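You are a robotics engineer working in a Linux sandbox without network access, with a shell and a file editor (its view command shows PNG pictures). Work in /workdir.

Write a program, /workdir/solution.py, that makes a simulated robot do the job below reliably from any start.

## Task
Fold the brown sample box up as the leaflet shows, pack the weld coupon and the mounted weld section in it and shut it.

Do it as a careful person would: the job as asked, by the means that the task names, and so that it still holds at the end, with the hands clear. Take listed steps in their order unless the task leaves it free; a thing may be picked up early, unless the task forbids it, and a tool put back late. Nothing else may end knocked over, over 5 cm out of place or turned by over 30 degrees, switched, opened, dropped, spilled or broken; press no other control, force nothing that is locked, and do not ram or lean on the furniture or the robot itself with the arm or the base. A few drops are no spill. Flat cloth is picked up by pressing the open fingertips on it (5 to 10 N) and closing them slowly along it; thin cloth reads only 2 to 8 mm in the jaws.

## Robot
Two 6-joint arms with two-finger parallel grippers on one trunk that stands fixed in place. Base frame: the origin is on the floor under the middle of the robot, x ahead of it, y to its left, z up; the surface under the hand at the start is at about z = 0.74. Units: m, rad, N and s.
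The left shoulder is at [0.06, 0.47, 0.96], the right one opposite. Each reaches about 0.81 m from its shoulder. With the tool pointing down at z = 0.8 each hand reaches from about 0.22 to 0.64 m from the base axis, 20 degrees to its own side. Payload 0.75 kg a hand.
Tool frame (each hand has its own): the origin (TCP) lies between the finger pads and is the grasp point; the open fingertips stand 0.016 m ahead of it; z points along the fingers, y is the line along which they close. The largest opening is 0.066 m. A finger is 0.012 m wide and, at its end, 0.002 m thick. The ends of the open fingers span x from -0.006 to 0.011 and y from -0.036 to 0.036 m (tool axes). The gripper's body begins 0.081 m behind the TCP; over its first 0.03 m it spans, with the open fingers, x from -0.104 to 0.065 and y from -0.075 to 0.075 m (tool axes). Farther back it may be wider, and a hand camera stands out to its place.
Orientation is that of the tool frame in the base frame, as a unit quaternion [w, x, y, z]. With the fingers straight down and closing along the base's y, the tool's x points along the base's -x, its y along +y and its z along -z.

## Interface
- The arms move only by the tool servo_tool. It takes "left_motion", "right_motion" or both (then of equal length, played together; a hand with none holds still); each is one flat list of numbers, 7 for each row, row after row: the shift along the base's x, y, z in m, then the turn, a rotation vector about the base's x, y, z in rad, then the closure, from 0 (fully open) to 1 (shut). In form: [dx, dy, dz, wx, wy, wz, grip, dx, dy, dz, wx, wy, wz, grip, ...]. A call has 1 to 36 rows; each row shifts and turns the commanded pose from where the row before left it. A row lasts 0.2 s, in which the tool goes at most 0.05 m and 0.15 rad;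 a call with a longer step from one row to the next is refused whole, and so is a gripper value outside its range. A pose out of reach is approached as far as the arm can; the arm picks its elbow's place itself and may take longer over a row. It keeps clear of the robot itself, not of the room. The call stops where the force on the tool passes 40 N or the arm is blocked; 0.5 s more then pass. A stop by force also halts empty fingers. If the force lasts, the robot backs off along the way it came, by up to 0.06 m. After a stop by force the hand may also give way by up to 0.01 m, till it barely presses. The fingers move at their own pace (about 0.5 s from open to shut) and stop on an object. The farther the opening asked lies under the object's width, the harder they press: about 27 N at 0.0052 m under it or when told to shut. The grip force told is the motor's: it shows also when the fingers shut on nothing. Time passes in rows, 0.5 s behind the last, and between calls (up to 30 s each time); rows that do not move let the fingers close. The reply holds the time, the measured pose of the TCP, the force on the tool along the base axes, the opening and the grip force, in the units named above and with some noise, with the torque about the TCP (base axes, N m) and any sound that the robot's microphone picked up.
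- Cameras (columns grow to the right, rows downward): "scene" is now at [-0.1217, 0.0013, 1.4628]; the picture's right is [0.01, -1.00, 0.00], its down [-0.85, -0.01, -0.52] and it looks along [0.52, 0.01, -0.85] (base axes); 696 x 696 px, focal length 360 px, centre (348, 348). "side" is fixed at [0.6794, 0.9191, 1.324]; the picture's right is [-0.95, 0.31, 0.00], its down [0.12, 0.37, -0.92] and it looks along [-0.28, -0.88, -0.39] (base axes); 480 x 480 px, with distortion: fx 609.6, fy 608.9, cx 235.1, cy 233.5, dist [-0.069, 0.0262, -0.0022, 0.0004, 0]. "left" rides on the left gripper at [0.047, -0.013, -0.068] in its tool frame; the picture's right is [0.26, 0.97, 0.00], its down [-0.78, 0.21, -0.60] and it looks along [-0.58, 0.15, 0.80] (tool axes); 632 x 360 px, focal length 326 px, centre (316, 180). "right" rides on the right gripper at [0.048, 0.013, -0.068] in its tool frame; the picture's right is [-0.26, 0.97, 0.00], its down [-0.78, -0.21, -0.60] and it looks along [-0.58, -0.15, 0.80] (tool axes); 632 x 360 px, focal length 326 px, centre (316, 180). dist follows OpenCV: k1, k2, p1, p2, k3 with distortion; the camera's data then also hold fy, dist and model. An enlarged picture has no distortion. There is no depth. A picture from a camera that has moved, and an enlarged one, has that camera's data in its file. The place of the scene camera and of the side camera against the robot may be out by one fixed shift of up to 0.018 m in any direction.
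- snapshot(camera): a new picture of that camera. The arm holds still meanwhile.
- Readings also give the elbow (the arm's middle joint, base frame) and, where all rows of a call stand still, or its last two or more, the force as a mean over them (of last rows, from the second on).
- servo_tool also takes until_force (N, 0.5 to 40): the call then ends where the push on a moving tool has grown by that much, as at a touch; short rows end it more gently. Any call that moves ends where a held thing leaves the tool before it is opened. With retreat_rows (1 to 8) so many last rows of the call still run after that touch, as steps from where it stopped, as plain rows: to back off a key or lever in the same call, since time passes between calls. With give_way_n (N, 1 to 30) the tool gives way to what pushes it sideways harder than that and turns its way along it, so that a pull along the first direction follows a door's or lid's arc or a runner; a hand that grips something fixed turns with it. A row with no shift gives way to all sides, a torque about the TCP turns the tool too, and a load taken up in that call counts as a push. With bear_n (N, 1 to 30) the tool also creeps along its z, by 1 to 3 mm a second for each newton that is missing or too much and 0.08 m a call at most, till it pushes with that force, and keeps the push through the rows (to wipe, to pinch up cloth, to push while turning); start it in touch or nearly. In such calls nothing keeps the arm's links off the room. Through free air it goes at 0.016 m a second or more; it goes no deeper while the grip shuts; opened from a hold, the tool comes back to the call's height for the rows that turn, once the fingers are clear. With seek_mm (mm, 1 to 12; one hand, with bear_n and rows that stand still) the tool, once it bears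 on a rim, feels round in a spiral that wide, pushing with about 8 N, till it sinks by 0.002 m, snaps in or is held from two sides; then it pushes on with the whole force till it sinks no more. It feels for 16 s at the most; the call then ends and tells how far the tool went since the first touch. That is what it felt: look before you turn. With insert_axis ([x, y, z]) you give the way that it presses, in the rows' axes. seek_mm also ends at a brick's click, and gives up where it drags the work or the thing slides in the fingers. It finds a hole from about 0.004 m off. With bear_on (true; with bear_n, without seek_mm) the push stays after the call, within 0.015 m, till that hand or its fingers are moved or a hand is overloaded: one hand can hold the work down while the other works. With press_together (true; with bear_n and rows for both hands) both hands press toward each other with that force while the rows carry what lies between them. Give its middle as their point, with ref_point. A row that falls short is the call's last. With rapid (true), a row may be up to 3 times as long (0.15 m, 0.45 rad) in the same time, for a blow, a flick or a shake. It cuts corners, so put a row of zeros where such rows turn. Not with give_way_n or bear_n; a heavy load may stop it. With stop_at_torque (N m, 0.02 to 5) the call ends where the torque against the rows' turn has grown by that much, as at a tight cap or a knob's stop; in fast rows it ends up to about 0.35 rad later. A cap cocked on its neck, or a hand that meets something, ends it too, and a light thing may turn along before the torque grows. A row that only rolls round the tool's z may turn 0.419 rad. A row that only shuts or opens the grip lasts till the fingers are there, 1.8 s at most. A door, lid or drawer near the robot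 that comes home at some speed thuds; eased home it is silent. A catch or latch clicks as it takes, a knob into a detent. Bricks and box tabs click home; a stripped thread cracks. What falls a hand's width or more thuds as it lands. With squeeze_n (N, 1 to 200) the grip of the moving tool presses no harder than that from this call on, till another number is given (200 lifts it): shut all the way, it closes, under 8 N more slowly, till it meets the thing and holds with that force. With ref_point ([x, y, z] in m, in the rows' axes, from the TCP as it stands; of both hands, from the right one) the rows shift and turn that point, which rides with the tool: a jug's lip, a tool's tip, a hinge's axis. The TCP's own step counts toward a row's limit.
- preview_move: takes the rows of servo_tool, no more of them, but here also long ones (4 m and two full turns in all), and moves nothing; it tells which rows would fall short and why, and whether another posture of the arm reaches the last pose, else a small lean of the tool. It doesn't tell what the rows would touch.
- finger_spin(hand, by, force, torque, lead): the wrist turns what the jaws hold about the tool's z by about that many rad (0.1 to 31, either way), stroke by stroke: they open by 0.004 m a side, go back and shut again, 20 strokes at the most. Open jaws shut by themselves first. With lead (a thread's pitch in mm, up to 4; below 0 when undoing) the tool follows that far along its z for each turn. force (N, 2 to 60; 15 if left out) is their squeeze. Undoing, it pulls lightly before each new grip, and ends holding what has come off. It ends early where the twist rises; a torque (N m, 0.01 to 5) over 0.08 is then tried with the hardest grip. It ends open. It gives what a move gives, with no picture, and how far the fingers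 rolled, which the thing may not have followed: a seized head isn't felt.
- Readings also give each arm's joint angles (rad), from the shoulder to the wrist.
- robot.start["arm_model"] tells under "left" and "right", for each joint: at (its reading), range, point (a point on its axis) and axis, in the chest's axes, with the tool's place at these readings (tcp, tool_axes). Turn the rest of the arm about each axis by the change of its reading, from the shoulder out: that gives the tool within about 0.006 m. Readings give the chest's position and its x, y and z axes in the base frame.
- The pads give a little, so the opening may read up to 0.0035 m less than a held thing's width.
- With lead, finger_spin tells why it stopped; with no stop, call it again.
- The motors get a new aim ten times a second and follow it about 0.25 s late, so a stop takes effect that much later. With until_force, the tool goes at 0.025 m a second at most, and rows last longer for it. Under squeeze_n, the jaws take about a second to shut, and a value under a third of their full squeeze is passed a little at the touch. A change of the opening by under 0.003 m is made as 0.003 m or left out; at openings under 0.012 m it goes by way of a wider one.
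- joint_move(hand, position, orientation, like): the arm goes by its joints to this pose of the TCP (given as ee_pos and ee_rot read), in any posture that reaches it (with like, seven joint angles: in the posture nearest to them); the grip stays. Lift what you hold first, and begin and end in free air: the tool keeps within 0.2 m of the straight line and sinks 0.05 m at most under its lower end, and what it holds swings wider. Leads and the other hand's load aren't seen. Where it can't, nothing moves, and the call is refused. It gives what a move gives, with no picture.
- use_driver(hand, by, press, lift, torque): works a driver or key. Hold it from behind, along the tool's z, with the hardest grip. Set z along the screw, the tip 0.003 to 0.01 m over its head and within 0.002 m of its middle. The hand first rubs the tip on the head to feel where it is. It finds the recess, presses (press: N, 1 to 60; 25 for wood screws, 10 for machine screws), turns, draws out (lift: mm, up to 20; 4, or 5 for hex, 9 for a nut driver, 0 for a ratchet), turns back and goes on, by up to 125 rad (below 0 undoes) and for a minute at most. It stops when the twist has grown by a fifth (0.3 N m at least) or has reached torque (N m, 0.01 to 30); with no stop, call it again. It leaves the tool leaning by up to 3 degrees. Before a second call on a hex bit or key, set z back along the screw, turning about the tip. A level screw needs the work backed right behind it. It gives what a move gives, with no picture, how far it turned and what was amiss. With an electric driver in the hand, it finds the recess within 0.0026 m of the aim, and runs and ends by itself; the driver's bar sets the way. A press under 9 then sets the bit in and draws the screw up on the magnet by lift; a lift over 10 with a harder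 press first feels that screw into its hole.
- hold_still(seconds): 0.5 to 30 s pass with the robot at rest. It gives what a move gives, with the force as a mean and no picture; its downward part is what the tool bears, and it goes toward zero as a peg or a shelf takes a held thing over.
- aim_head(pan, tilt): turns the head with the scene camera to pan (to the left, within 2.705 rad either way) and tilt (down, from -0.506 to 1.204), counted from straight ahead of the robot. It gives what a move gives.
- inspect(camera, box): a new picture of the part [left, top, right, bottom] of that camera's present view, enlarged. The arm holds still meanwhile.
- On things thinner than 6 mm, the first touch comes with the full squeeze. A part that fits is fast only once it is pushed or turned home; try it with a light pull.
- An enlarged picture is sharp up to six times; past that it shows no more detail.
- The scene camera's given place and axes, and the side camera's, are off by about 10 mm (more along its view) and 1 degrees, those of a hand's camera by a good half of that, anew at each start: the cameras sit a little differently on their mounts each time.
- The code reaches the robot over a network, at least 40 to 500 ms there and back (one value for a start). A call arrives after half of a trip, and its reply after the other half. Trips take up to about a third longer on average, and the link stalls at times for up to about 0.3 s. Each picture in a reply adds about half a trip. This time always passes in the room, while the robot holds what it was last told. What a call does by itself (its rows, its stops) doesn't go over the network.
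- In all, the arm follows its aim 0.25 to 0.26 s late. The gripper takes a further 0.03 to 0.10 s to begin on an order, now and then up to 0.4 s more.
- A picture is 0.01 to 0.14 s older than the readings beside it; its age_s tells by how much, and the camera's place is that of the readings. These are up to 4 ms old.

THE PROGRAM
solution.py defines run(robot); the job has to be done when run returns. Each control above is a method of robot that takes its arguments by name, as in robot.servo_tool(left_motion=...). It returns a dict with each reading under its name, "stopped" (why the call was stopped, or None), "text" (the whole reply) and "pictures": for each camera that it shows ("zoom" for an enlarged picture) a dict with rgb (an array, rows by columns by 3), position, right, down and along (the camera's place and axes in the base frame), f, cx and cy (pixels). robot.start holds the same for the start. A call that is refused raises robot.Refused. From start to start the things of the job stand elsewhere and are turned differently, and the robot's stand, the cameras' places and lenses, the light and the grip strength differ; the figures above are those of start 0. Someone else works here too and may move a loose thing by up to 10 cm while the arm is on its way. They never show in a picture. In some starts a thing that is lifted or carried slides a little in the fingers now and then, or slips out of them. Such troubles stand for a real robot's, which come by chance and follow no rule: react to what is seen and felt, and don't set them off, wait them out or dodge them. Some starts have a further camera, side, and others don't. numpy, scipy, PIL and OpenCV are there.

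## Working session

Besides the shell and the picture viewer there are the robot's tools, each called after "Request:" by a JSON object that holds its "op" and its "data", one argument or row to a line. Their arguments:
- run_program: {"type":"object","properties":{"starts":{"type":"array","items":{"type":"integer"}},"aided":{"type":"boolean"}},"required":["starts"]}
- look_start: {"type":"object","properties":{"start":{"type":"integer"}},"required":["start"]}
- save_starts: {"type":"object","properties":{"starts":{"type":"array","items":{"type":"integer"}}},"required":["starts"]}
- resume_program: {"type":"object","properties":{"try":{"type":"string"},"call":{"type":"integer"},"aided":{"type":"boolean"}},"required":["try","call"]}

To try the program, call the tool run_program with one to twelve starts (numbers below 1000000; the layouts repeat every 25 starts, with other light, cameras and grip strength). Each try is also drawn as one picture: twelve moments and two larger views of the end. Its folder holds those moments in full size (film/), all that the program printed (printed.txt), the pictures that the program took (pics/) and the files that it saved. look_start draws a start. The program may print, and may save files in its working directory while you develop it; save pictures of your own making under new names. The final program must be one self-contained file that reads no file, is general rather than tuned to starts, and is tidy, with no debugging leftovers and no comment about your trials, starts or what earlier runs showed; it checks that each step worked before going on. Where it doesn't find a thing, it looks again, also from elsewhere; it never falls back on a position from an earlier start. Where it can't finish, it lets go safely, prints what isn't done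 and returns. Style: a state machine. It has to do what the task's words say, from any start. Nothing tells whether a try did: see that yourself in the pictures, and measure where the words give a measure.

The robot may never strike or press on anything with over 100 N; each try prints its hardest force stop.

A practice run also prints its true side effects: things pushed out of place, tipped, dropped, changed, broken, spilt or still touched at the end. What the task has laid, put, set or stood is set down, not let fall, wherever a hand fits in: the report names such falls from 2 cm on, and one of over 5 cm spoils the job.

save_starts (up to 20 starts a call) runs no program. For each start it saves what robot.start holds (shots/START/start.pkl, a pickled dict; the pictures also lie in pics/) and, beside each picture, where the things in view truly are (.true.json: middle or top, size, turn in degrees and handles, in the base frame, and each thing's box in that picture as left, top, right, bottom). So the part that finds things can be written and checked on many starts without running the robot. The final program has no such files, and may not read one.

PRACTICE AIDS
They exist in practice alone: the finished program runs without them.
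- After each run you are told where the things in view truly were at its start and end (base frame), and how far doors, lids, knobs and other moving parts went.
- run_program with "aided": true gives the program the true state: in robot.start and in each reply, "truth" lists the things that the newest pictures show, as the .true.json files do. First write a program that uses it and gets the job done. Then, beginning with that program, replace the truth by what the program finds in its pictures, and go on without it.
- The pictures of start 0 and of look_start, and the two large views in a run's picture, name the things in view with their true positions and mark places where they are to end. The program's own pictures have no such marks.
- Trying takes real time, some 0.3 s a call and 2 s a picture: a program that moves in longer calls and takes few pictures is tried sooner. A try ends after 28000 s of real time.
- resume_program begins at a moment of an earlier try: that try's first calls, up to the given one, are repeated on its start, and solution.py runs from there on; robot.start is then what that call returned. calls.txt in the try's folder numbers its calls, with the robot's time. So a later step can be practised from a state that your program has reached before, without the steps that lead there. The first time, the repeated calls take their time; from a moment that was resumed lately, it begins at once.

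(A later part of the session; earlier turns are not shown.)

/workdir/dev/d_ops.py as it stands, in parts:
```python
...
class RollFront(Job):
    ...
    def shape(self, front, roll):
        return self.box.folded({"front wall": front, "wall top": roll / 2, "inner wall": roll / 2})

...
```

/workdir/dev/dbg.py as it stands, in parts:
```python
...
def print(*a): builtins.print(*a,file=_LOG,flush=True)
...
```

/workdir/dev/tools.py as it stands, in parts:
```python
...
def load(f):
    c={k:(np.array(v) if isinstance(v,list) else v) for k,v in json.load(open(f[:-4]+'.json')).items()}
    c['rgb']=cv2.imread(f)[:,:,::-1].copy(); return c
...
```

```bash
cd /workdir/dev; cat d_ops.py dbg.py x_common.py fake.py last.sh tools.py
```

```text
# ---------------------------------------------------------------- the moves that the jobs are made of

VERTICAL = np.diag([0.0, 0.0, 1.0])
CREASE = 1.4


class Hands(Body):
    def __init__(self, robot):
        super().__init__(robot)
        self.scenery, self.obstacle = [PLATFORM], np.zeros((1, 3))

    def work_at(self, place, box):
        for arm in self.arms.values():
            arm.work = place
        self.obstacle = place.world(box.cloud())

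    def clearance(self, hand, steps, grip):
        gap, points = np.inf, hand_points(grip)
        for q in steps:
            p, R = forward(hand, q)[:2]
            gap = min(gap, room_gap(hand, q, points @ R.T + p, self.scenery), hand_gap(grip, (self.obstacle - p) @ R),
                      (points @ R[2]).min() + p[2] - TABLE)
        return gap

    def travel(self, goals):
        """Takes the arms to these joint angles and grips, arching the shoulder as far as is needed to pass over things."""
        ways = {}
        for hand, (goal, grip) in goals.items():
            arm = self.arms[hand]
            start = inverse(hand, *arm.goal)
            routes = []
            for arch in (0, 0.15, 0.3, 0.45):
                up = np.array([0, -arch, 0, 0, 0, 0])
                route = [start + (goal - start) * share + up for share in (0.1, 0.9) if arch] + [goal]
                routes.append((min(0.04, self.clearance(hand, joint_steps([start, *route])[1:-1:2], grip)) - 0.01 * arch, route))
                if routes[-1][0] > 0.03:
                    break
            ways[hand] = arm.joint_way(max(routes, key=lambda r: r[0])[1], grip)
        self.move(ways)

    def home(self, *hands):
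        hands = hands or HANDS
        self.travel({hand: (HOME[hand], self.arms[hand].grip) for hand in hands})
        astray = [hand for hand in hands if np.linalg.norm(self.arms[hand].error) > 0.004]
        if astray:
            self.move({hand: self.arms[hand].joint_way([HOME[hand] - 0.06, HOME[hand]], self.arms[hand].grip) + [{}]
                       for hand in astray})
            for hand in astray:
                self.arms[hand].register()

    def hover(self, strokes):
        goals = {}
        for hand, k in strokes.items():
            arm = self.arms[hand]
            arm.point = k.point
            goals[hand] = inverse(hand, arm.work.world(k.tcps[0] + UP * HOVER) - arm.offset, arm.work.R @ k.R), k.grip
        self.travel(goals)

    def let_go(self, *hands, by=UP * 0.02):
        for hand in hands:
            self.arms[hand].anchor()
            self.arms[hand].bias = np.zeros(6)
        self.move({hand: [dict(push=np.zeros(3), rows=2, heading=unit(by)), dict(to=self.arms[hand].aim + by, step=0.01)]
                   for hand in hands})

    def leave(self):
        aims = {hand: arm.aim for hand, arm in self.arms.items()}
        self.move({hand: [dict(to=aim + UP * max(0, TABLE + HOVER + 0.02 - aim[2]))] for hand, aim in aims.items()})
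        self.home()

    def touch(self, spots):
        """Lowers the fingertips till they rest on what lies at these places."""
        self.move({hand: [dict(to=at + UP * 0.03), dict(to=at + UP * 0.008, step=0.011)] for hand, at in spots.items()})
        self.settle(*spots, within=0.0015, tries=1)
        sinking = dict(spots)
        for depth in np.arange(-0.002, 0.018, 0.003):
            before = {hand: self.arms[hand].tip[2] for hand in sinking}
            self.move({hand: [dict(to=at - UP * depth, step=0.004, heading=-UP)] for hand, at in sinking.items()})
            sinking = {hand: at for hand, at in sinking.items()
                       if depth < 0 or self.arms[hand].error[2] < 0.002 or before[hand] - self.arms[hand].tip[2] > 0.001}
            if not sinking:
                break
        for hand in spots:
            self.arms[hand].anchor(VERTICAL)

    def press(self, hand, at, force):
        self.touch({hand: at})
        self.move({hand: [dict(push=-force * UP, rows=3, heading=-UP)]})

    def meet_edge(self, hand, way, force):
        """Slides a fingertip lightly along the table till it pushes on an edge with this force."""
        arm, hold = self.arms[hand], self.arms[other(hand)].push
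        start = arm.tip
        self.move({hand: [dict(push=-UP, heading=UP, rows=2)]})
        for share in (0.15, 0.3, 0.5, 0.75, 1, 1, 1, 1):
            gone = (arm.tip - start) @ way
            self.move({hand: [dict(to=start + way * (gone + 0.0015), heading=way, rows=2, push=force * share * way - UP)],
                       other(hand): [dict(push=hold - 0.5 * force * share * way, rows=2)]})
            if (arm.tip - start) @ way > 0.02:
                break
            if share == 1 and (arm.tip - start) @ way - gone < 0.0007:
                return
        raise Trouble("the fingertip found no edge")

    def sweep(self, hand, waypoint, angles, hold, back):
        """Carries a fingertip round a crease, holds it there so that the crease sets, and goes back."""
        arm = self.arms[hand]
        for a, b in zip(angles, angles[1:]):
            self.move({hand: [waypoint(x, 1) for x in ((a + b) / 2, b)]})
            arm.correct(0.7)
        self.settle(hand)
        self.wait(hold)
        arm.bias = arm.bias * 0.5
        self.move({hand: [waypoint(x, 0.8 - k / 5) for k, x in enumerate(np.linspace(angles[-1], back, 6)[1:])]})


# ---------------------------------------------------------------- the jobs

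PRESSING = any_roll(tool_directions((0, 15, 30, 42), 30))
UPRIGHT = any_roll(tool_directions((0, 12, 24), 30), 20)
FINE_FINGER = {side: Solid(FINGER[side].corners, 0.0015).points - TIP for side in (-1, 1)}


def pressing(routes, boxes, touched=("floor", "lid", "back wall")):
    """Choices that bring the shut fingertips along one of these routes, each a list of places and a cost."""
    return Choices((Stroke(R, 0, 1.0, path + lift, cost + 1.5 * (1 + R[2, 2]))
                    for R in PRESSING for lift in [UP * overhang(R, 0, 1.0)] for path, cost in routes), boxes, touched)


def lifting_orientations(out):
    """Orientations in which one finger's inner face looks at an edge, leaning back from it a little."""
    for lean in (12, 20, 30):
        c, s = np.cos(rad(lean)), np.sin(rad(lean))
        face, down = UP * s - out * c, -UP * c - out * s
        for skew in (0, 14, -14, 28, -28):
            for side in (-1, 1):
                yield frame(rot(face * rad(skew)) @ down, -side * face), side, ((lean - 14) / 18) ** 2 + (skew / 28) ** 2


def ramp_orientations(axis, inward, least):
    """Orientations in which one open finger's inner face is a ramp under an edge that runs along this axis."""
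    for z in tool_directions((22, 28, 35, 42, 50)):
        face = unit(np.cross(z, axis))
        face = face * np.sign(face[2])
        lean = deg(np.arcsin(face[2]))
        if z @ inward > 0 and least <= lean <= 62:
            for side in (-1, 1):
                yield frame(z, -side * face), side, lean, max(0, (least + 20 - lean) / 16) ** 2 + 0.8 * (z @ axis) ** 2


class RaiseLid(Job):
    """Lifts the flap's edge by friction, so that the lid's crease sets a little folded and the box can rock on it."""

    TOP, FORCE = 58, 8.0

    def __init__(self, box):
        flap = PANELS["flap"]
        self.out, self.radius = flap.out, flap.length + PANELS["lid"].length
        boxes = [box.folded({"lid": a}) for a in (0, self.TOP / 2, self.TOP)]
        edges = {along: np.array([b.point("flap", flap.at(flap.length, along)) for b in boxes]) for along in (-0.04, 0, 0.04)}
        workers = (Stroke(R, side, 0.0, edge + UP * (overhang(R, side, 0) - CARD / 2), cost + (along / 0.08) ** 2)
                   for R, side, cost in lifting_orientations(self.out) for along, edge in edges.items())
        routes = [(np.array([spot(x, 103)]), abs(x) / 80) for x in (-45, 0, 45)]
        super().__init__(Choices(workers, boxes, ("flap",)), pressing(routes, boxes[-1:]))

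    def perform(self, hands, hand, worker, holder):
        arm, out = hands.arms[hand], self.out
        hands.press(other(hand), holder.path[0], 20)
        hands.touch({hand: worker.path[0] + out * 0.008})
        hands.meet_edge(hand, -out, self.FORCE)
        hinge = arm.tip - out * self.radius
        for stage in np.split(rad(np.linspace(0, self.TOP, 25)[1:]), 4):
            radii = np.outer(np.cos(stage), out) + np.outer(np.sin(stage), UP)
            hands.move({hand: [dict(to=hinge + r * self.radius, push=-self.FORCE * r) for r in radii]})
            if (arm.tip - hinge) @ radii[-1] < self.radius - 0.012:
                raise Trouble("the lid's edge slipped off the fingertip")
        hands.wait(3)
        hands.move({hand: [dict(push=np.zeros(3), rows=3, heading=out)], other(hand): [dict(push=-20 * UP, rows=3)]})
        hands.let_go(hand, by=out * 0.05 + UP * 0.02)
        hands.let_go(other(hand))


class FoldOver(Job):
    """Rocks the box on its raised lid to get a finger under a flat panel, then folds that panel up and over."""

    def __init__(self, box, name, top, hold=8):
        self.name, self.top, self.hold = name, top, hold
        panel = self.panel = PANELS[name]
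        self.on_lid, lid = panel.parent == "lid", box.angles["lid"]
        whole_front = name == "front wall"
        length = 0.0997 if whole_front else panel.length
        self.radius, self.down = length - 0.013, box.rocked(lid) if self.on_lid else box
        tilt = deg(np.arcsin(0.026 / abs(panel.at(length)[1] - PANELS["lid"].hinge[1])))
        rocked = box.rocked(np.clip(lid - tilt if self.on_lid else tilt + FLEX, 0, lid))
        angles = np.linspace(0, top, 5)[1:]
        boxes = [rocked, rocked] + [self.down.folded({name: a}) for a in angles]
        workers = []
        for along in (-0.025, 0, 0.025):
            under = np.array([self.down.point(panel.parent, panel.at(d, along, -CARD / 2)) for d in (length + 0.012, self.radius)])
            arc = [self.place(a, along) for a in angles]
            for R, side, lean, cost in ramp_orientations(panel.axis, -panel.out, 18 if whole_front else 28):
                workers.append(Stroke(R, side, 0.0, [*(under + UP * overhang(R, side, 0)), *arc],
                                      cost + (along / 0.06) ** 2, lean=lean, along=along))
        touched = (name, "inner wall", *(n for n, p in PANELS.items() if p.parent == name))
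        routes = []
        for a in (0.02, -0.015):
            for b in (-0.03, 0, 0.03):
                at = PANELS[panel.parent].corners.mean(0) + UP * CARD / 2 + panel.out * a + panel.axis * b
                first = at if self.on_lid else flat(0, 205)
                routes.append((np.array([box.point("lid", first), rocked.point("lid", first), self.down.point(panel.parent, at)]),
                               ((a - 0.02) / 0.05) ** 2 + (b / 0.06) ** 2))
        super().__init__(Choices(workers, boxes, touched), pressing(routes, [box, rocked, boxes[-1]]))

    def place(self, angle, along):
        return self.down.folded({self.name: angle}).point(self.name, self.panel.at(self.radius, along, -0.0024))

    def perform(self, hands, hand, worker, holder):
        helper, out = other(hand), self.panel.out
        hands.move({helper: [dict(to=holder.path[0] + UP * 0.012), dict(to=holder.path[1], step=0.008)]})
        hands.settle(helper, tries=1)
        hands.touch({hand: worker.path[0]})
        level = UP * (hands.arms[hand].tip[2] - worker.path[0][2])
        outside, under = worker.path[:2] + level
        hands.move({hand: [dict(to=outside + UP * 0.002, heading=UP), dict(to=under + UP * 0.002, step=0.008)]})
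        hands.settle(hand, within=0.0015, tries=1)
        hands.move({hand: [dict(to=under, push=-6 * UP, rows=2)]})
        if not self.on_lid:
            hands.move({helper: [dict(to=holder.path[0], step=0.008), dict(to=holder.path[0] + UP * 0.035),
                                 dict(to=holder.path[2] + UP * 0.07)]})
        hands.press(helper, holder.path[2], 26)

        def waypoint(angle, load):
            normal = rad(max(angle, 85 - worker.lean))
            force = load * CREASE * self.panel.width / self.radius
            return dict(to=self.place(angle, worker.along) + level, push=force * (UP * np.cos(normal) - out * np.sin(normal)), rows=2)

        hands.sweep(hand, waypoint, np.linspace(0, self.top, 8), self.hold, self.top * 0.45)
        hands.let_go(hand, by=out * 0.02)
        hands.let_go(helper, by=holder.path[0] - holder.path[2] + UP * 0.01 if self.on_lid else UP * 0.02)


class FoldEar(Job):
    """Sweeps the ear of a standing side round into the box."""

    RADIUS, DIP = 0.036, 0.022

    def __init__(self, box, name, top):
        self.box, self.name, self.panel = box, name, PANELS[name]
        self.angles = np.linspace(box.angles[name] - 14, top, 7)
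        self.height = box.point(name, self.panel.corners)[:, 2].max() - self.DIP
        faces = [self.face(a) for a in self.angles]
        workers = []
        for R in UPRIGHT:
            facing = R[:, 1] @ faces[-1][1]
            if abs(facing) < 0.7:
                continue
            side = int(np.sign(facing))
            finger = FINE_FINGER[side] @ R.T
            finger = finger[finger[:, 2] < self.DIP]
            path = [point - normal * (finger @ normal).min() for point, normal in faces]
            contact = finger[np.argmin(finger @ faces[-1][1]), 2]
            workers.append(Stroke(R, side, 0.2, path, 6 * (1 + R[2, 2]) + 30 * max(contact, 0), finger=finger))
        boxes = [box.folded({name: max(a, box.angles[name])}) for a in self.angles]
        routes = [(np.array([spot(x, -self.panel.out[1] * y)]), (x / 80) ** 2 + ((y - 20) / 80) ** 2) for x in (-40, 0, 40) for y in (20, 50)]
        super().__init__(Choices(workers, boxes, (name,)), pressing(routes, boxes[-1:]))

    def face(self, angle):
        """A point on the ear's outer face and the way that it looks."""
        R, p = self.box.folded({self.name: angle}).frame(self.name)
        point = R @ self.panel.at(self.RADIUS, 0, -CARD / 2) + p
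        return np.array([*point[:2], self.height]), -unit(R[:, 2] * [1, 1, 0])

    def perform(self, hands, hand, worker, holder):
        hands.press(other(hand), holder.path[0], 16)
        hands.move({hand: [dict(to=worker.path[0], step=0.025)]})
        hands.settle(hand, within=0.002, tries=1)

        def waypoint(angle, load):
            point, normal = self.face(angle)
            return dict(to=point - normal * (worker.finger @ normal).min(), rows=2,
                        push=-load * CREASE * self.panel.width / self.RADIUS * normal)

        hands.sweep(hand, waypoint, self.angles, 8, self.angles[-1] * 0.5)
        hands.let_go(*HANDS)


class RollFront(Job):
    """Pushes the front wall upright, rolls the inner wall over the ears and pinches it home."""

    RADIUS, GRIP = 0.03, 0.28

    def __init__(self, box):
        self.box, panel = box, PANELS["inner wall"]
        stages = [(90, roll) for roll in (0, 45, 90, 135, 180)]
        workers = []
        for along in (-0.02, 0, 0.02):
            start = box.point("inner wall", panel.at(panel.length, along)) - [0, 0.022, 0.02]
            path = [start] + [self.place(*stage, along) for stage in stages]
            for lean in (0, 8):
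                for skew in (0, 14, -14, 28, -28):
                    z = turn(1, rad(skew)) @ turn(0, rad(lean)) @ -UP
                    workers += [Stroke(frame(z, np.array([0.0, side, 0.0])), side, self.GRIP, path,
                                       (skew / 25) ** 2 + (along / 0.04) ** 2 + lean / 30, along=along) for side in (-1, 1)]
        routes = [(np.array([spot(x, y)]), (x / 80) ** 2 + ((y - 50) / 80) ** 2) for x in (-30, 0, 30) for y in (50, 100)]
        boxes = [box] + [self.shape(*stage) for stage in stages]
        super().__init__(Choices(workers, boxes, ("front wall", "wall top", "inner wall", "right front ear", "left front ear")),
                         pressing(routes, [self.shape(90, 90)]))

    def shape(self, front, roll):
        return self.box.folded({"front wall": front, "wall top": roll / 2, "inner wall": roll / 2})

    def place(self, front, roll, along):
        return self.shape(front, roll).point("inner wall", PANELS["inner wall"].at(self.RADIUS, along, -CARD / 2))

    def perform(self, hands, hand, worker, holder):
        arm = hands.arms[hand]
        hands.press(other(hand), holder.path[0], 24)
        hands.move({hand: [dict(to=worker.path[0], step=0.025)]})
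        hands.settle(hand, within=0.002, tries=1)

        def waypoint(front, roll):
            tip, grip = self.place(front, roll, worker.along), self.GRIP
            if roll > 90:
                grip = max(grip, 1 - (tip[1] + 0.0829 + np.interp(roll, (100, 130), (0.010, 0))) / OPENING)
            push = self.shape(front, roll).frame("inner wall")[0][:, 2] * (6.0 if roll else 3.0)
            if roll > 110:
                push = np.array([0, 4, push[2]])
            return dict(to=tip + worker.R @ (arm.point - fingertip(worker.side, grip)), grip=grip, push=push, rows=2)

        for part in ([(70, 0), (80, 0), (90, 0)], [(90, 15), (90, 30), (90, 45)], [(90, 60), (90, 75), (90, 90)],
                     [(90, 105), (90, 120)], [(90, 135), (90, 150)], [(90, 165), (90, 180)]):
            hands.move({hand: [waypoint(*stage) for stage in part]})
            arm.correct(0.6)
        hands.move({hand: [dict(grip=1.0, rows=4)]})
        hands.wait(2)
        hands.move({hand: [dict(grip=0.6, push=np.zeros(3), rows=3)]})
        hands.let_go(*HANDS)


import builtins, pickle, time
_LOG=open('out.txt','w')
def print(*a): builtins.print(*a,file=_LOG,flush=True)
np.set_printoptions(precision=3,suppress=True,linewidth=200)
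TN={'lid flap':'flap','right lid wing':'right wing','left lid wing':'left wing'}
SHORT={'right side':'Rs','left side':'Ls','right front ear':'Rfe','left front ear':'Lfe','right back ear':'Rbe','left back ear':'Lbe','front wall':'fw','wall top':'wt','inner wall':'iw','back wall':'bw','lid':'lid','right wing':'Rw','left wing':'Lw','flap':'fl'}
class Spy:
    """wraps robot: logs calls, keeps the latest truth"""
    def __init__(s,robot):
        s.r=robot; s.start=robot.start; s.Refused=robot.Refused; s.T={}; s.n=0; s.shown={}; s.tag=''; s.quiet=False; s.ref=None; s._sc=None; s.note('start',{},robot.start)
    def note(s,name,k,r):
        for t in r.get('truth',[]): s.T[t['name']]=t
        d={a:b for a,b in r.items() if a!='pictures'}; d['call']=name; d['tag']=s.tag
        d['pics']={c:{a:b for a,b in p.items() if a!='rgb'} for c,p in r.get('pictures',{}).items()}
        with open('log.pkl','ab') as f: pickle.dump(d,f)
        s.last=r
    def __getattr__(s,name):
        def call(**k):
            r=getattr(s.r,name)(**k); s.n+=1; s.note(name,k,r); return r
        return call
    def angles(s): return {TN.get(n[17:],n[17:]):t['now'] for n,t in s.T.items() if 'now' in t}
    def box(s):
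        b=s.T['brown sample box']; return Box.lying(*b['centre'][:2],rad(b['yaw']),s.angles())
    def news(s,key='look'):
        b=s.T.get('brown sample box')
        if not b: return ''
        d={SHORT[k]:v for k,v in s.angles().items()}; d['box']=(*np.round(np.array(b['centre'][:2])*1000).astype(int).tolist(),b['yaw'],b['tilt'])
        old=s.shown.setdefault(key,{}); out={k:v for k,v in d.items() if (v!=old.get(k) if k=='box' else abs(v-old.get(k,0))>0.9)}
        old.update(out); return ' '.join(f'{k}={v}' for k,v in out.items()).replace(', ',',')
def _ints(v): return '['+' '.join(str(int(round(x))) for x in v)+']'
_update=Body.update
def _logged(self,reply,hands=()):
    _update(self,reply,hands); s=self.robot
    if not isinstance(s,Spy): return
    ref=getattr(s,'ref',None) or Box.lying(0,0,0)
    extra=[l for l in reply['text'].split('\n') if not l.startswith(('left_','right_','left joints','right joints','chest','head','time_s','stops so far'))]
    import inspect
    fr=[f.function for f in inspect.stack(0)[2:5] if f.function not in ('move','run','<module>')]
    print(s.n,'/'.join(fr[:1]),' | '.join(f"{h[0]}{_ints((A.tip-ref.at(0,0))@ref.R*1000)} e{_ints(A.error@ref.R*1000)} F{_ints(A.force@ref.R)}"+(f' w{A.width*1000:.0f}' if 0.002<A.width<0.064 else '') for h in hands for A in [self.arms[h]]),s.news('step'),' '.join(extra)[:160])
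Body.update=_logged
def proj(c,P):
    d=np.asarray(P,float)-c['position']; z=d@c['along']
    return np.stack([c['cx']+c['f']*(d@c['right'])/z,c['cy']+c.get('fy',c['f'])*(d@c['down'])/z],-1)
def zoom_at(robot,cam,P,size):
    c=robot.start['pictures'][cam] if cam=='side' or not hasattr(robot,'_sc') or not isinstance(robot._sc,dict) else robot._sc
    u=proj(c,P); h=size/2*c['f']/((np.asarray(P)-c['position'])@c['along']); H,W=c['rgb'].shape[:2]; h=min(h,H/2-1)
    u=np.clip(u,[h,h],[W-h,H-h])
    return robot.inspect(camera=cam,box=[int(x) for x in (u[0]-h,u[1]-h,u[0]+h,u[1]+h)])
def desc(k):
    z=k.R[:,2]; return f"{k.hand} dir{deg(np.arctan2(z[1],z[0])):.0f} tilt{deg(np.arccos(-z[2])):.0f} q{_ints(deg(k.joints[0]))} cost{k.cost:.2f}"
import os
if os.environ.get('FAKE'): Hands.lift_edge=lambda s,*a: None

def look(b,ref=None):
    b.robot.snapshot(camera='scene'); print('  look',b.robot.n,b.robot.news()); b.robot.ref=ref or b.robot.box(); return b.robot.box()
def bring(b,box,x,y,yaw):
    for i in range(3):
        T=Box.lying(x,y,rad(yaw))
        if np.linalg.norm(T.p-box.p)<0.012 and abs(wrap(T.yaw-box.yaw))<0.06: break
        b.drag(box,T); box=look(b)
    return box
def attempt(b,f,*a,**k):
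    try: f(*a,**k)
    except Trouble as e:
        print('TROUBLE',b.robot.n,e)
        if 'no way' not in str(e): b.let_go(*HANDS); b.leave(*HANDS)
    return look(b)
"""kinematic stand-in that only catches Python errors: fake.py [start]"""
import sys,os,json,glob,pickle,runpy,numpy as np
from scipy.spatial.transform import Rotation as Rot
os.environ['FAKE']='1'
st=int(sys.argv[1]) if len(sys.argv)>1 else 10
class Fake:
    class Refused(Exception): pass
    def __init__(s):
        s.start=pickle.load(open(f'/workdir/shots/{st}/start.pkl','rb'))
        d=json.load(open(f'/workdir/shots/{st}/pics/000_scene.true.json')); s.start['truth']=d if isinstance(d,list) else d['things']
        if len(sys.argv)>4:
            for t in s.start['truth']:
                if t['name']=='brown sample box': t['centre'][:2]=map(float,sys.argv[2:4]); t['yaw']=float(sys.argv[4])
                for a in sys.argv[5:]:
                    if t['name'].endswith(a.split('=')[0].replace('_',' ')): t['now']=float(a.split('=')[1])
        s.s=dict(s.start); s.s['text']=''; s.s['stopped']=None
        s.P={h:np.array(s.s[h+'_ee_pos']) for h in('left','right')}; s.R={h:Rot.from_quat(np.roll(s.s[h+'_ee_rot'],-1)) for h in s.P}
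    def servo_tool(s,**k):
        for h in s.P:
            if h+'_motion' not in k: continue
            M=np.array(k[h+'_motion']).reshape(-1,7); assert len(M)<=36 and np.isfinite(M).all()
            assert np.linalg.norm(M[:,:3],axis=1).max()<=.05 and np.linalg.norm(M[:,3:6],axis=1).max()<=.15 and 0<=M[:,6].min() and M[:,6].max()<=1
            for r in M: s.P[h]=s.P[h]+r[:3]; s.R[h]=Rot.from_rotvec(r[3:6])*s.R[h]
            p=s.P[h].copy(); w=0.033*(1-M[-1,6]); low=min(s.R[h].apply([0,y,0.016])[2] for y in(w,-w)); p[2]=max(p[2],0.742-low)
            s.s[h+'_ee_pos']=p.tolist(); s.s[h+'_ee_rot']=np.roll(s.R[h].as_quat(),1).tolist(); s.s[h+'_gripper_width']=2*w
        return dict(s.s)
    def inspect(s,**k): return {**s.s,'pictures':{'zoom':s.start['pictures']['scene']}}
    def __getattr__(s,n): return lambda **k: dict(s.s)
os.makedirs('/tmp/fake',exist_ok=True); os.chdir('/tmp/fake')
for f in glob.glob('*'): os.remove(f)
runpy.run_path('/workdir/solution.py')['run'](Fake())
#!/bin/bash
# last.sh            -> notes only; last.sh A B [run] -> calls A..B
cd /workdir; R=${3:-$(ls -d runs/* | tail -1)}
if [ -z "$1" ]; then echo $R $(date +%T); grep -v '^[0-9]' $R/out.txt | cut -c1-200 | tr -s ' '; grep -v '^ *[~^]' $R/printed.txt | tail -4 | cut -c1-200
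else awk -v a=$1 -v b=$2 '/^[0-9]/{n=$1} n>=a&&n<=b' $R/out.txt | cut -c1-220 | tr -s ' '; fi
from kin import *
import glob
def load(f):
    c={k:(np.array(v) if isinstance(v,list) else v) for k,v in json.load(open(f[:-4]+'.json')).items()}
    c['rgb']=cv2.imread(f)[:,:,::-1].copy(); return c
def proj(c,P):
    d=np.asarray(P,float)-c['position']; z=d@c['along']
    return np.stack([c['cx']+c['f']*(d@c['right'])/z,c['cy']+c.get('fy',c['f'])*(d@c['down'])/z],-1)
def readlog(run):
    out=[]
    with open(f'{run}/log.pkl','rb') as f:
        while True:
            try: out.append(pickle.load(f))
            except EOFError: return out
```

```bash
cd /workdir/dev; sed -n '/def drag/,/^    def [a-z_]*(self.*:$/p' old/v1/d_ops.py | head -90; cat old/e12.py; cat scan.py; cat mont.py; ls /workdir/runs | tail -3; ls /workdir/runs/$(ls /workdir/runs | tail -1)
```

```text
    def drag(self, box, target):
        shift, swing = target.p - box.p, wrap(target.yaw - box.yaw)
        n = int(max(2, np.linalg.norm(shift) / 0.03, abs(swing) / 0.12))
        boxes = [Box.lying(*(box.p + shift * k)[:2], box.yaw + swing * k, box.angles) for k in np.linspace(0, 1, n + 1)]
        keys = [boxes[0], boxes[n // 2], boxes[-1]]
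        groups = []
        for spots in ([("floor", flat(x, -55)) for x in (-40, 40)], [("lid", flat(x, y)) for x in (-40, 40) for y in (170, 240)]):
            routes = [([b.point(*spot) for b in keys], 0.0) for spot in spots]
            groups.append(shortlist(pressing_strokes(routes, keys), self.scenery, 25))
        pair, _ = best_pair(*groups)
        self.hover(*pair)
        self.touch({k.hand: k.path[0] for k in pair})
        self.move({k.hand: [dict(push=-5 * UP, rows=2)] for k in pair})
        spots = {k.hand: box.R.T @ (self.arms[k.hand].tip - box.p) for k in pair}
        for a, b in zip(boxes, boxes[1:]):
            self.move({hand: [dict(to=b.point("floor", spot), rows=3, push=-5 * UP + 2.5 * unit(b.point("floor", spot) - a.point("floor", spot)))]
                       for hand, spot in spots.items()})
        self.let_go(*HANDS)
        self.rise(*HANDS)
        self.home()

    def leave(self, *hands):
def run(robot):
    S=Spy(robot); b=Hands(S); b.home(); box=look(b)
    box=bring(b,box,0.455,0.02,150)
    if box.angles['lid']<8: box=attempt(b,b.raise_lid,box)
    if box.angles['lid']<8: return
    box=attempt(b,b.fold_over,box,'right side',145)
    box=attempt(b,b.fold_over,box,'left side',145)
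    if min(box.angles['left side'],box.angles['right side'])<75: return
    box=attempt(b,b.fold_ear,box,'right front ear',148)
    box=attempt(b,b.fold_ear,box,'left front ear',148)
    box=attempt(b,b.fold_over,box,'front wall',88,3)
    box=attempt(b,b.roll_front,box)
"""scan.py : cost of each job over box poses -> /tmp/scan.pkl"""
import sys,time,pickle,multiprocessing as mp
src=''.join(open(f'/workdir/dev/{f}.py').read() for f in ('a_geo','b_arm','c_plan','d_ops')); exec(src)
def jobs():
    A={}; J={}
    def add(n,f,after): J[n]=(f,dict(A)); A.update(after)
    add('lid',lambda b:RaiseLid(b),{'lid':24})
    add('Rs',lambda b:FoldOver(b,'right side',146),{})
    add('Ls',lambda b:FoldOver(b,'left side',146),{'left side':86,'right side':86})
    add('Rfe',lambda b:FoldEar(b,'right front ear',148),{})
    add('Lfe',lambda b:FoldEar(b,'left front ear',148),{'left front ear':87,'right front ear':87})
    add('fw',lambda b:FoldOver(b,'front wall',88),{'front wall':50})
    add('roll',lambda b:RollFront(b),{'front wall':90,'wall top':90,'inner wall':90,'left side':90,'right side':90,'left front ear':90,'right front ear':90})
    add('Rbe',lambda b:FoldEar(b,'right back ear',148),{})
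    add('Lbe',lambda b:FoldEar(b,'left back ear',148),{'left back ear':87,'right back ear':87})
    add('Rw',lambda b:FoldOver(b,'right wing',148),{})
    add('Lw',lambda b:FoldOver(b,'left wing',148),{'left wing':87,'right wing':87})
    add('fl',lambda b:FoldOver(b,'flap',150),{'flap':90})
    return J
XS=np.arange(0.32,0.53,0.04); YS=np.arange(-0.16,0.17,0.08); YAWS=np.arange(120,241,15)
def one(n):
    f,A=jobs()[n]; t=time.time(); job=f(Box(A)); t1=time.time()-t
    C=np.full((len(YAWS),len(XS),len(YS)),np.inf); H=np.zeros(C.shape,'U1'); tb=0
    for a,yaw in enumerate(YAWS):
        for i,x in enumerate(XS):
            for j,y in enumerate(YS):
                P=Place(x,y,rad(yaw)); t0=time.time(); b=job.bound(P); tb+=time.time()-t0
                if b<3.5: r=job.plan(P,[PLATFORM]); C[a,i,j]=r[0]; H[a,i,j]=(r[1] or ' ')[0]
    print(n,len(job.workers.strokes),len(job.holders.strokes),f'build {t1:.1f} bound {tb/C.size*1000:.0f}ms total {time.time()-t:.0f}s',flush=True)
    return n,C,H
if __name__=='__main__':
    names=sys.argv[1:] or list(jobs())
    try: out=pickle.load(open('/tmp/scan.pkl','rb'))
    except Exception: out={}
    with mp.Pool(2) as p: out.update({n:(C,H) for n,C,H in p.map(one,names,1)})
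    pickle.dump(out,open('/tmp/scan.pkl','wb'))
    print('yaw',*[f'{y:<6}' for y in YAWS],' (blocks: rows x .32...52, cols y -.16...16)')
    for n in names:
        C,H=out[n]
        for i in range(len(XS)): print(f'{n if i==0 else "":4}',' '.join(''.join('.' if c>=4 else (str(int(c)) if h=='r' else 'abcd'[int(c)]) for c,h in zip(C[a,i],H[a,i])) for a in range(len(YAWS))))
import sys,cv2,numpy as np
def mont(files,cols,size=None,out='/tmp/a.png',label=True):
    I=[cv2.imread(f) if isinstance(f,str) else f for f in files]
    if size: I=[cv2.resize(i,(size,int(i.shape[0]*size/i.shape[1])),interpolation=cv2.INTER_AREA) for i in I]
    H=max(i.shape[0] for i in I);W=max(i.shape[1] for i in I)
    rows=(len(I)+cols-1)//cols; M=np.zeros((H*rows,W*cols,3),np.uint8)
    for k,i in enumerate(I):
        i=i.copy()
        if label and isinstance(files[k],str): cv2.putText(i,files[k].split('/')[-1][:-4],(4,16),0,0.5,(0,255,255),1)
        M[k//cols*H:k//cols*H+i.shape[0],k%cols*W:k%cols*W+i.shape[1]]=i
    cv2.imwrite(out,M)
if __name__=='__main__': mont(sys.argv[3:],int(sys.argv[1]),int(sys.argv[2]))
020_start10
021_start10
022_start10
calls.txt
film
film.png
log.pkl
out.txt
pics
printed.txt
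solution.py
```

View /workdir/start0/pics/000_scene.png

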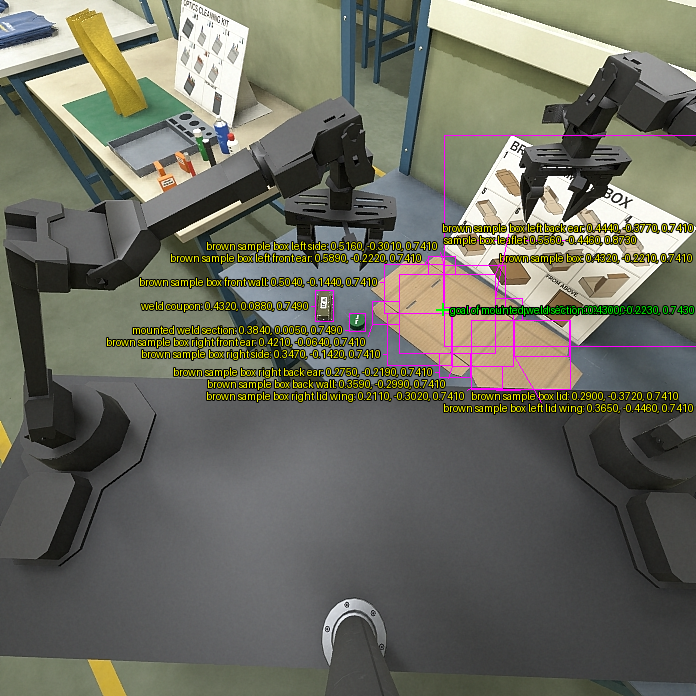

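```bash
cd /workdir; python3 - <<'E'
import json
d=json.load(open('shots/10/pics/000_scene.true.json'))
d=d if isinstance(d,list) else d['things']
for t in d:
    if 'now' not in t or 'lid flap' in t['name']: print({k:v for k,v in t.items()})
E
cat runs/022_start10/printed.txt | tail -30 | cut -c1-260
```

```text
{'name': 'brown sample box', 'centre': [0.433, -0.084, 0.741], 'size': [0.183, 0.163, 0.003], 'yaw': 180.0, 'tilt': 0, 'foot_top_z': [0.74, 0.743], 'box': [369, 342, 422, 392]}
{'name': 'weld coupon', 'centre': [0.434, 0.28, 0.749], 'size': [0.08, 0.042, 0.019], 'yaw': 43.0, 'tilt': 0, 'foot_top_z': [0.74, 0.759], 'box': [278, 342, 300, 365]}
{'name': 'brown sample box inside', 'top': [0.433, -0.085, 0.743], 'size': [0.156, 0.126], 'yaw': 180.0}
{'name': 'mounted weld section', 'centre': [0.581, 0.296, 0.749], 'size': [0.04, 0.04, 0.019], 'yaw': -99.0, 'tilt': 0, 'foot_top_z': [0.74, 0.759], 'box': [288, 316, 300, 327]}
```

```bash
cd /workdir; python3 - <<'E'
import cv2,glob
print(glob.glob('runs/00[1-4]*/pics/*zoom*.png')[:12])
E
```

```text
['runs/003_start16/pics/004_zoom.png', 'runs/003_start16/pics/008_zoom.png', 'runs/003_start16/pics/005_zoom.png', 'runs/003_start16/pics/007_zoom.png', 'runs/003_start16/pics/006_zoom.png', 'runs/003_start16/pics/003_zoom.png', 'runs/004_start16/pics/011_zoom.png', 'runs/004_start16/pics/021_zoom.png', 'runs/004_start16/pics/008_zoom.png', 'runs/004_start16/pics/023_zoom.png', 'runs/004_start16/pics/007_zoom.png', 'runs/004_start16/pics/009_zoom.png']
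```

```bash
cd /workdir; python3 - <<'E'
import json,glob
for st in (0,10,3):
  for f in sorted(glob.glob(f'shots/{st}/pics/*.true.json')):
    d=json.load(open(f)); d=d if isinstance(d,list) else d['things']
    for t in d:
        if 'leaflet' in t['name']: print(st,f[-20:],t)
d=json.load(open('shots/0/pics/000_scene.true.json')); d=d if isinstance(d,list) else d['things']
print([t['name'] for t in d]); print([t for t in d if 'flap' in t['name'] or 'wall top' in t['name']])
E
for r in 003_start16 004_start16; do python3 - <<E
import cv2,glob
fs=sorted(glob.glob('/workdir/runs/$r/pics/*zoom*.png')); print([ (f[-12:-9],cv2.imread(f).shape[:2]) for f in fs])
E
done
```

```text
0 s/000_left.true.json {'name': 'sample box leaflet', 'centre': [0.556, -0.446, 0.873], 'size': [0.42, 0.193, 0.265], 'yaw': -137.0, 'tilt': 0, 'foot_top_z': [0.74, 1.005], 'box': [0, 185, 33, 212]}
0 /000_right.true.json {'name': 'sample box leaflet', 'centre': [0.556, -0.446, 0.873], 'size': [0.42, 0.193, 0.265], 'yaw': -137.0, 'tilt': 0, 'foot_top_z': [0.74, 1.005], 'box': [0, 0, 410, 360]}
0 /000_scene.true.json {'name': 'sample box leaflet', 'centre': [0.556, -0.446, 0.873], 'size': [0.42, 0.193, 0.265], 'yaw': -137.0, 'tilt': 0, 'foot_top_z': [0.74, 1.005], 'box': [444, 135, 696, 346]}
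0 s/000_side.true.json {'name': 'sample box leaflet', 'centre': [0.556, -0.446, 0.873], 'size': [0.42, 0.193, 0.265], 'yaw': -137.0, 'tilt': 0, 'foot_top_z': [0.74, 1.005], 'box': [14, 104, 194, 275]}
['brown sample box', 'weld coupon', 'brown sample box inside', 'mounted weld section', 'sample box leaflet', 'brown sample box back wall', 'brown sample box left back ear', 'brown sample box left side', 'brown sample box lid', 'brown sample box left lid wing', 'brown sample box right front ear', 'brown sample box right back ear', 'brown sample box right side', 'brown sample box right lid wing', 'brown sample box front wall', 'brown sample box left front ear']
[]
[('003', (696, 696)), ('004', (696, 696)), ('005', (696, 696)), ('006', (696, 696)), ('007', (696, 696)), ('008', (696, 696))]
[('006', (696, 696)), ('007', (696, 696)), ('008', (696, 696)), ('009', (696, 696)), ('010', (696, 696)), ('011', (696, 696)), ('014', (696, 696)), ('017', (696, 696)), ('021', (696, 696)), ('023', (696, 696)), ('025', (696, 696)), ('028', (696, 696))]
```

```bash
cd /workdir; python3 dev/mont.py 3 300 runs/003_start16/pics/*zoom*.png; ls runs/00[12]*/pics | head -40
```

```text
ls: cannot access 'runs/00[12]*/pics': No such file or directory
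```

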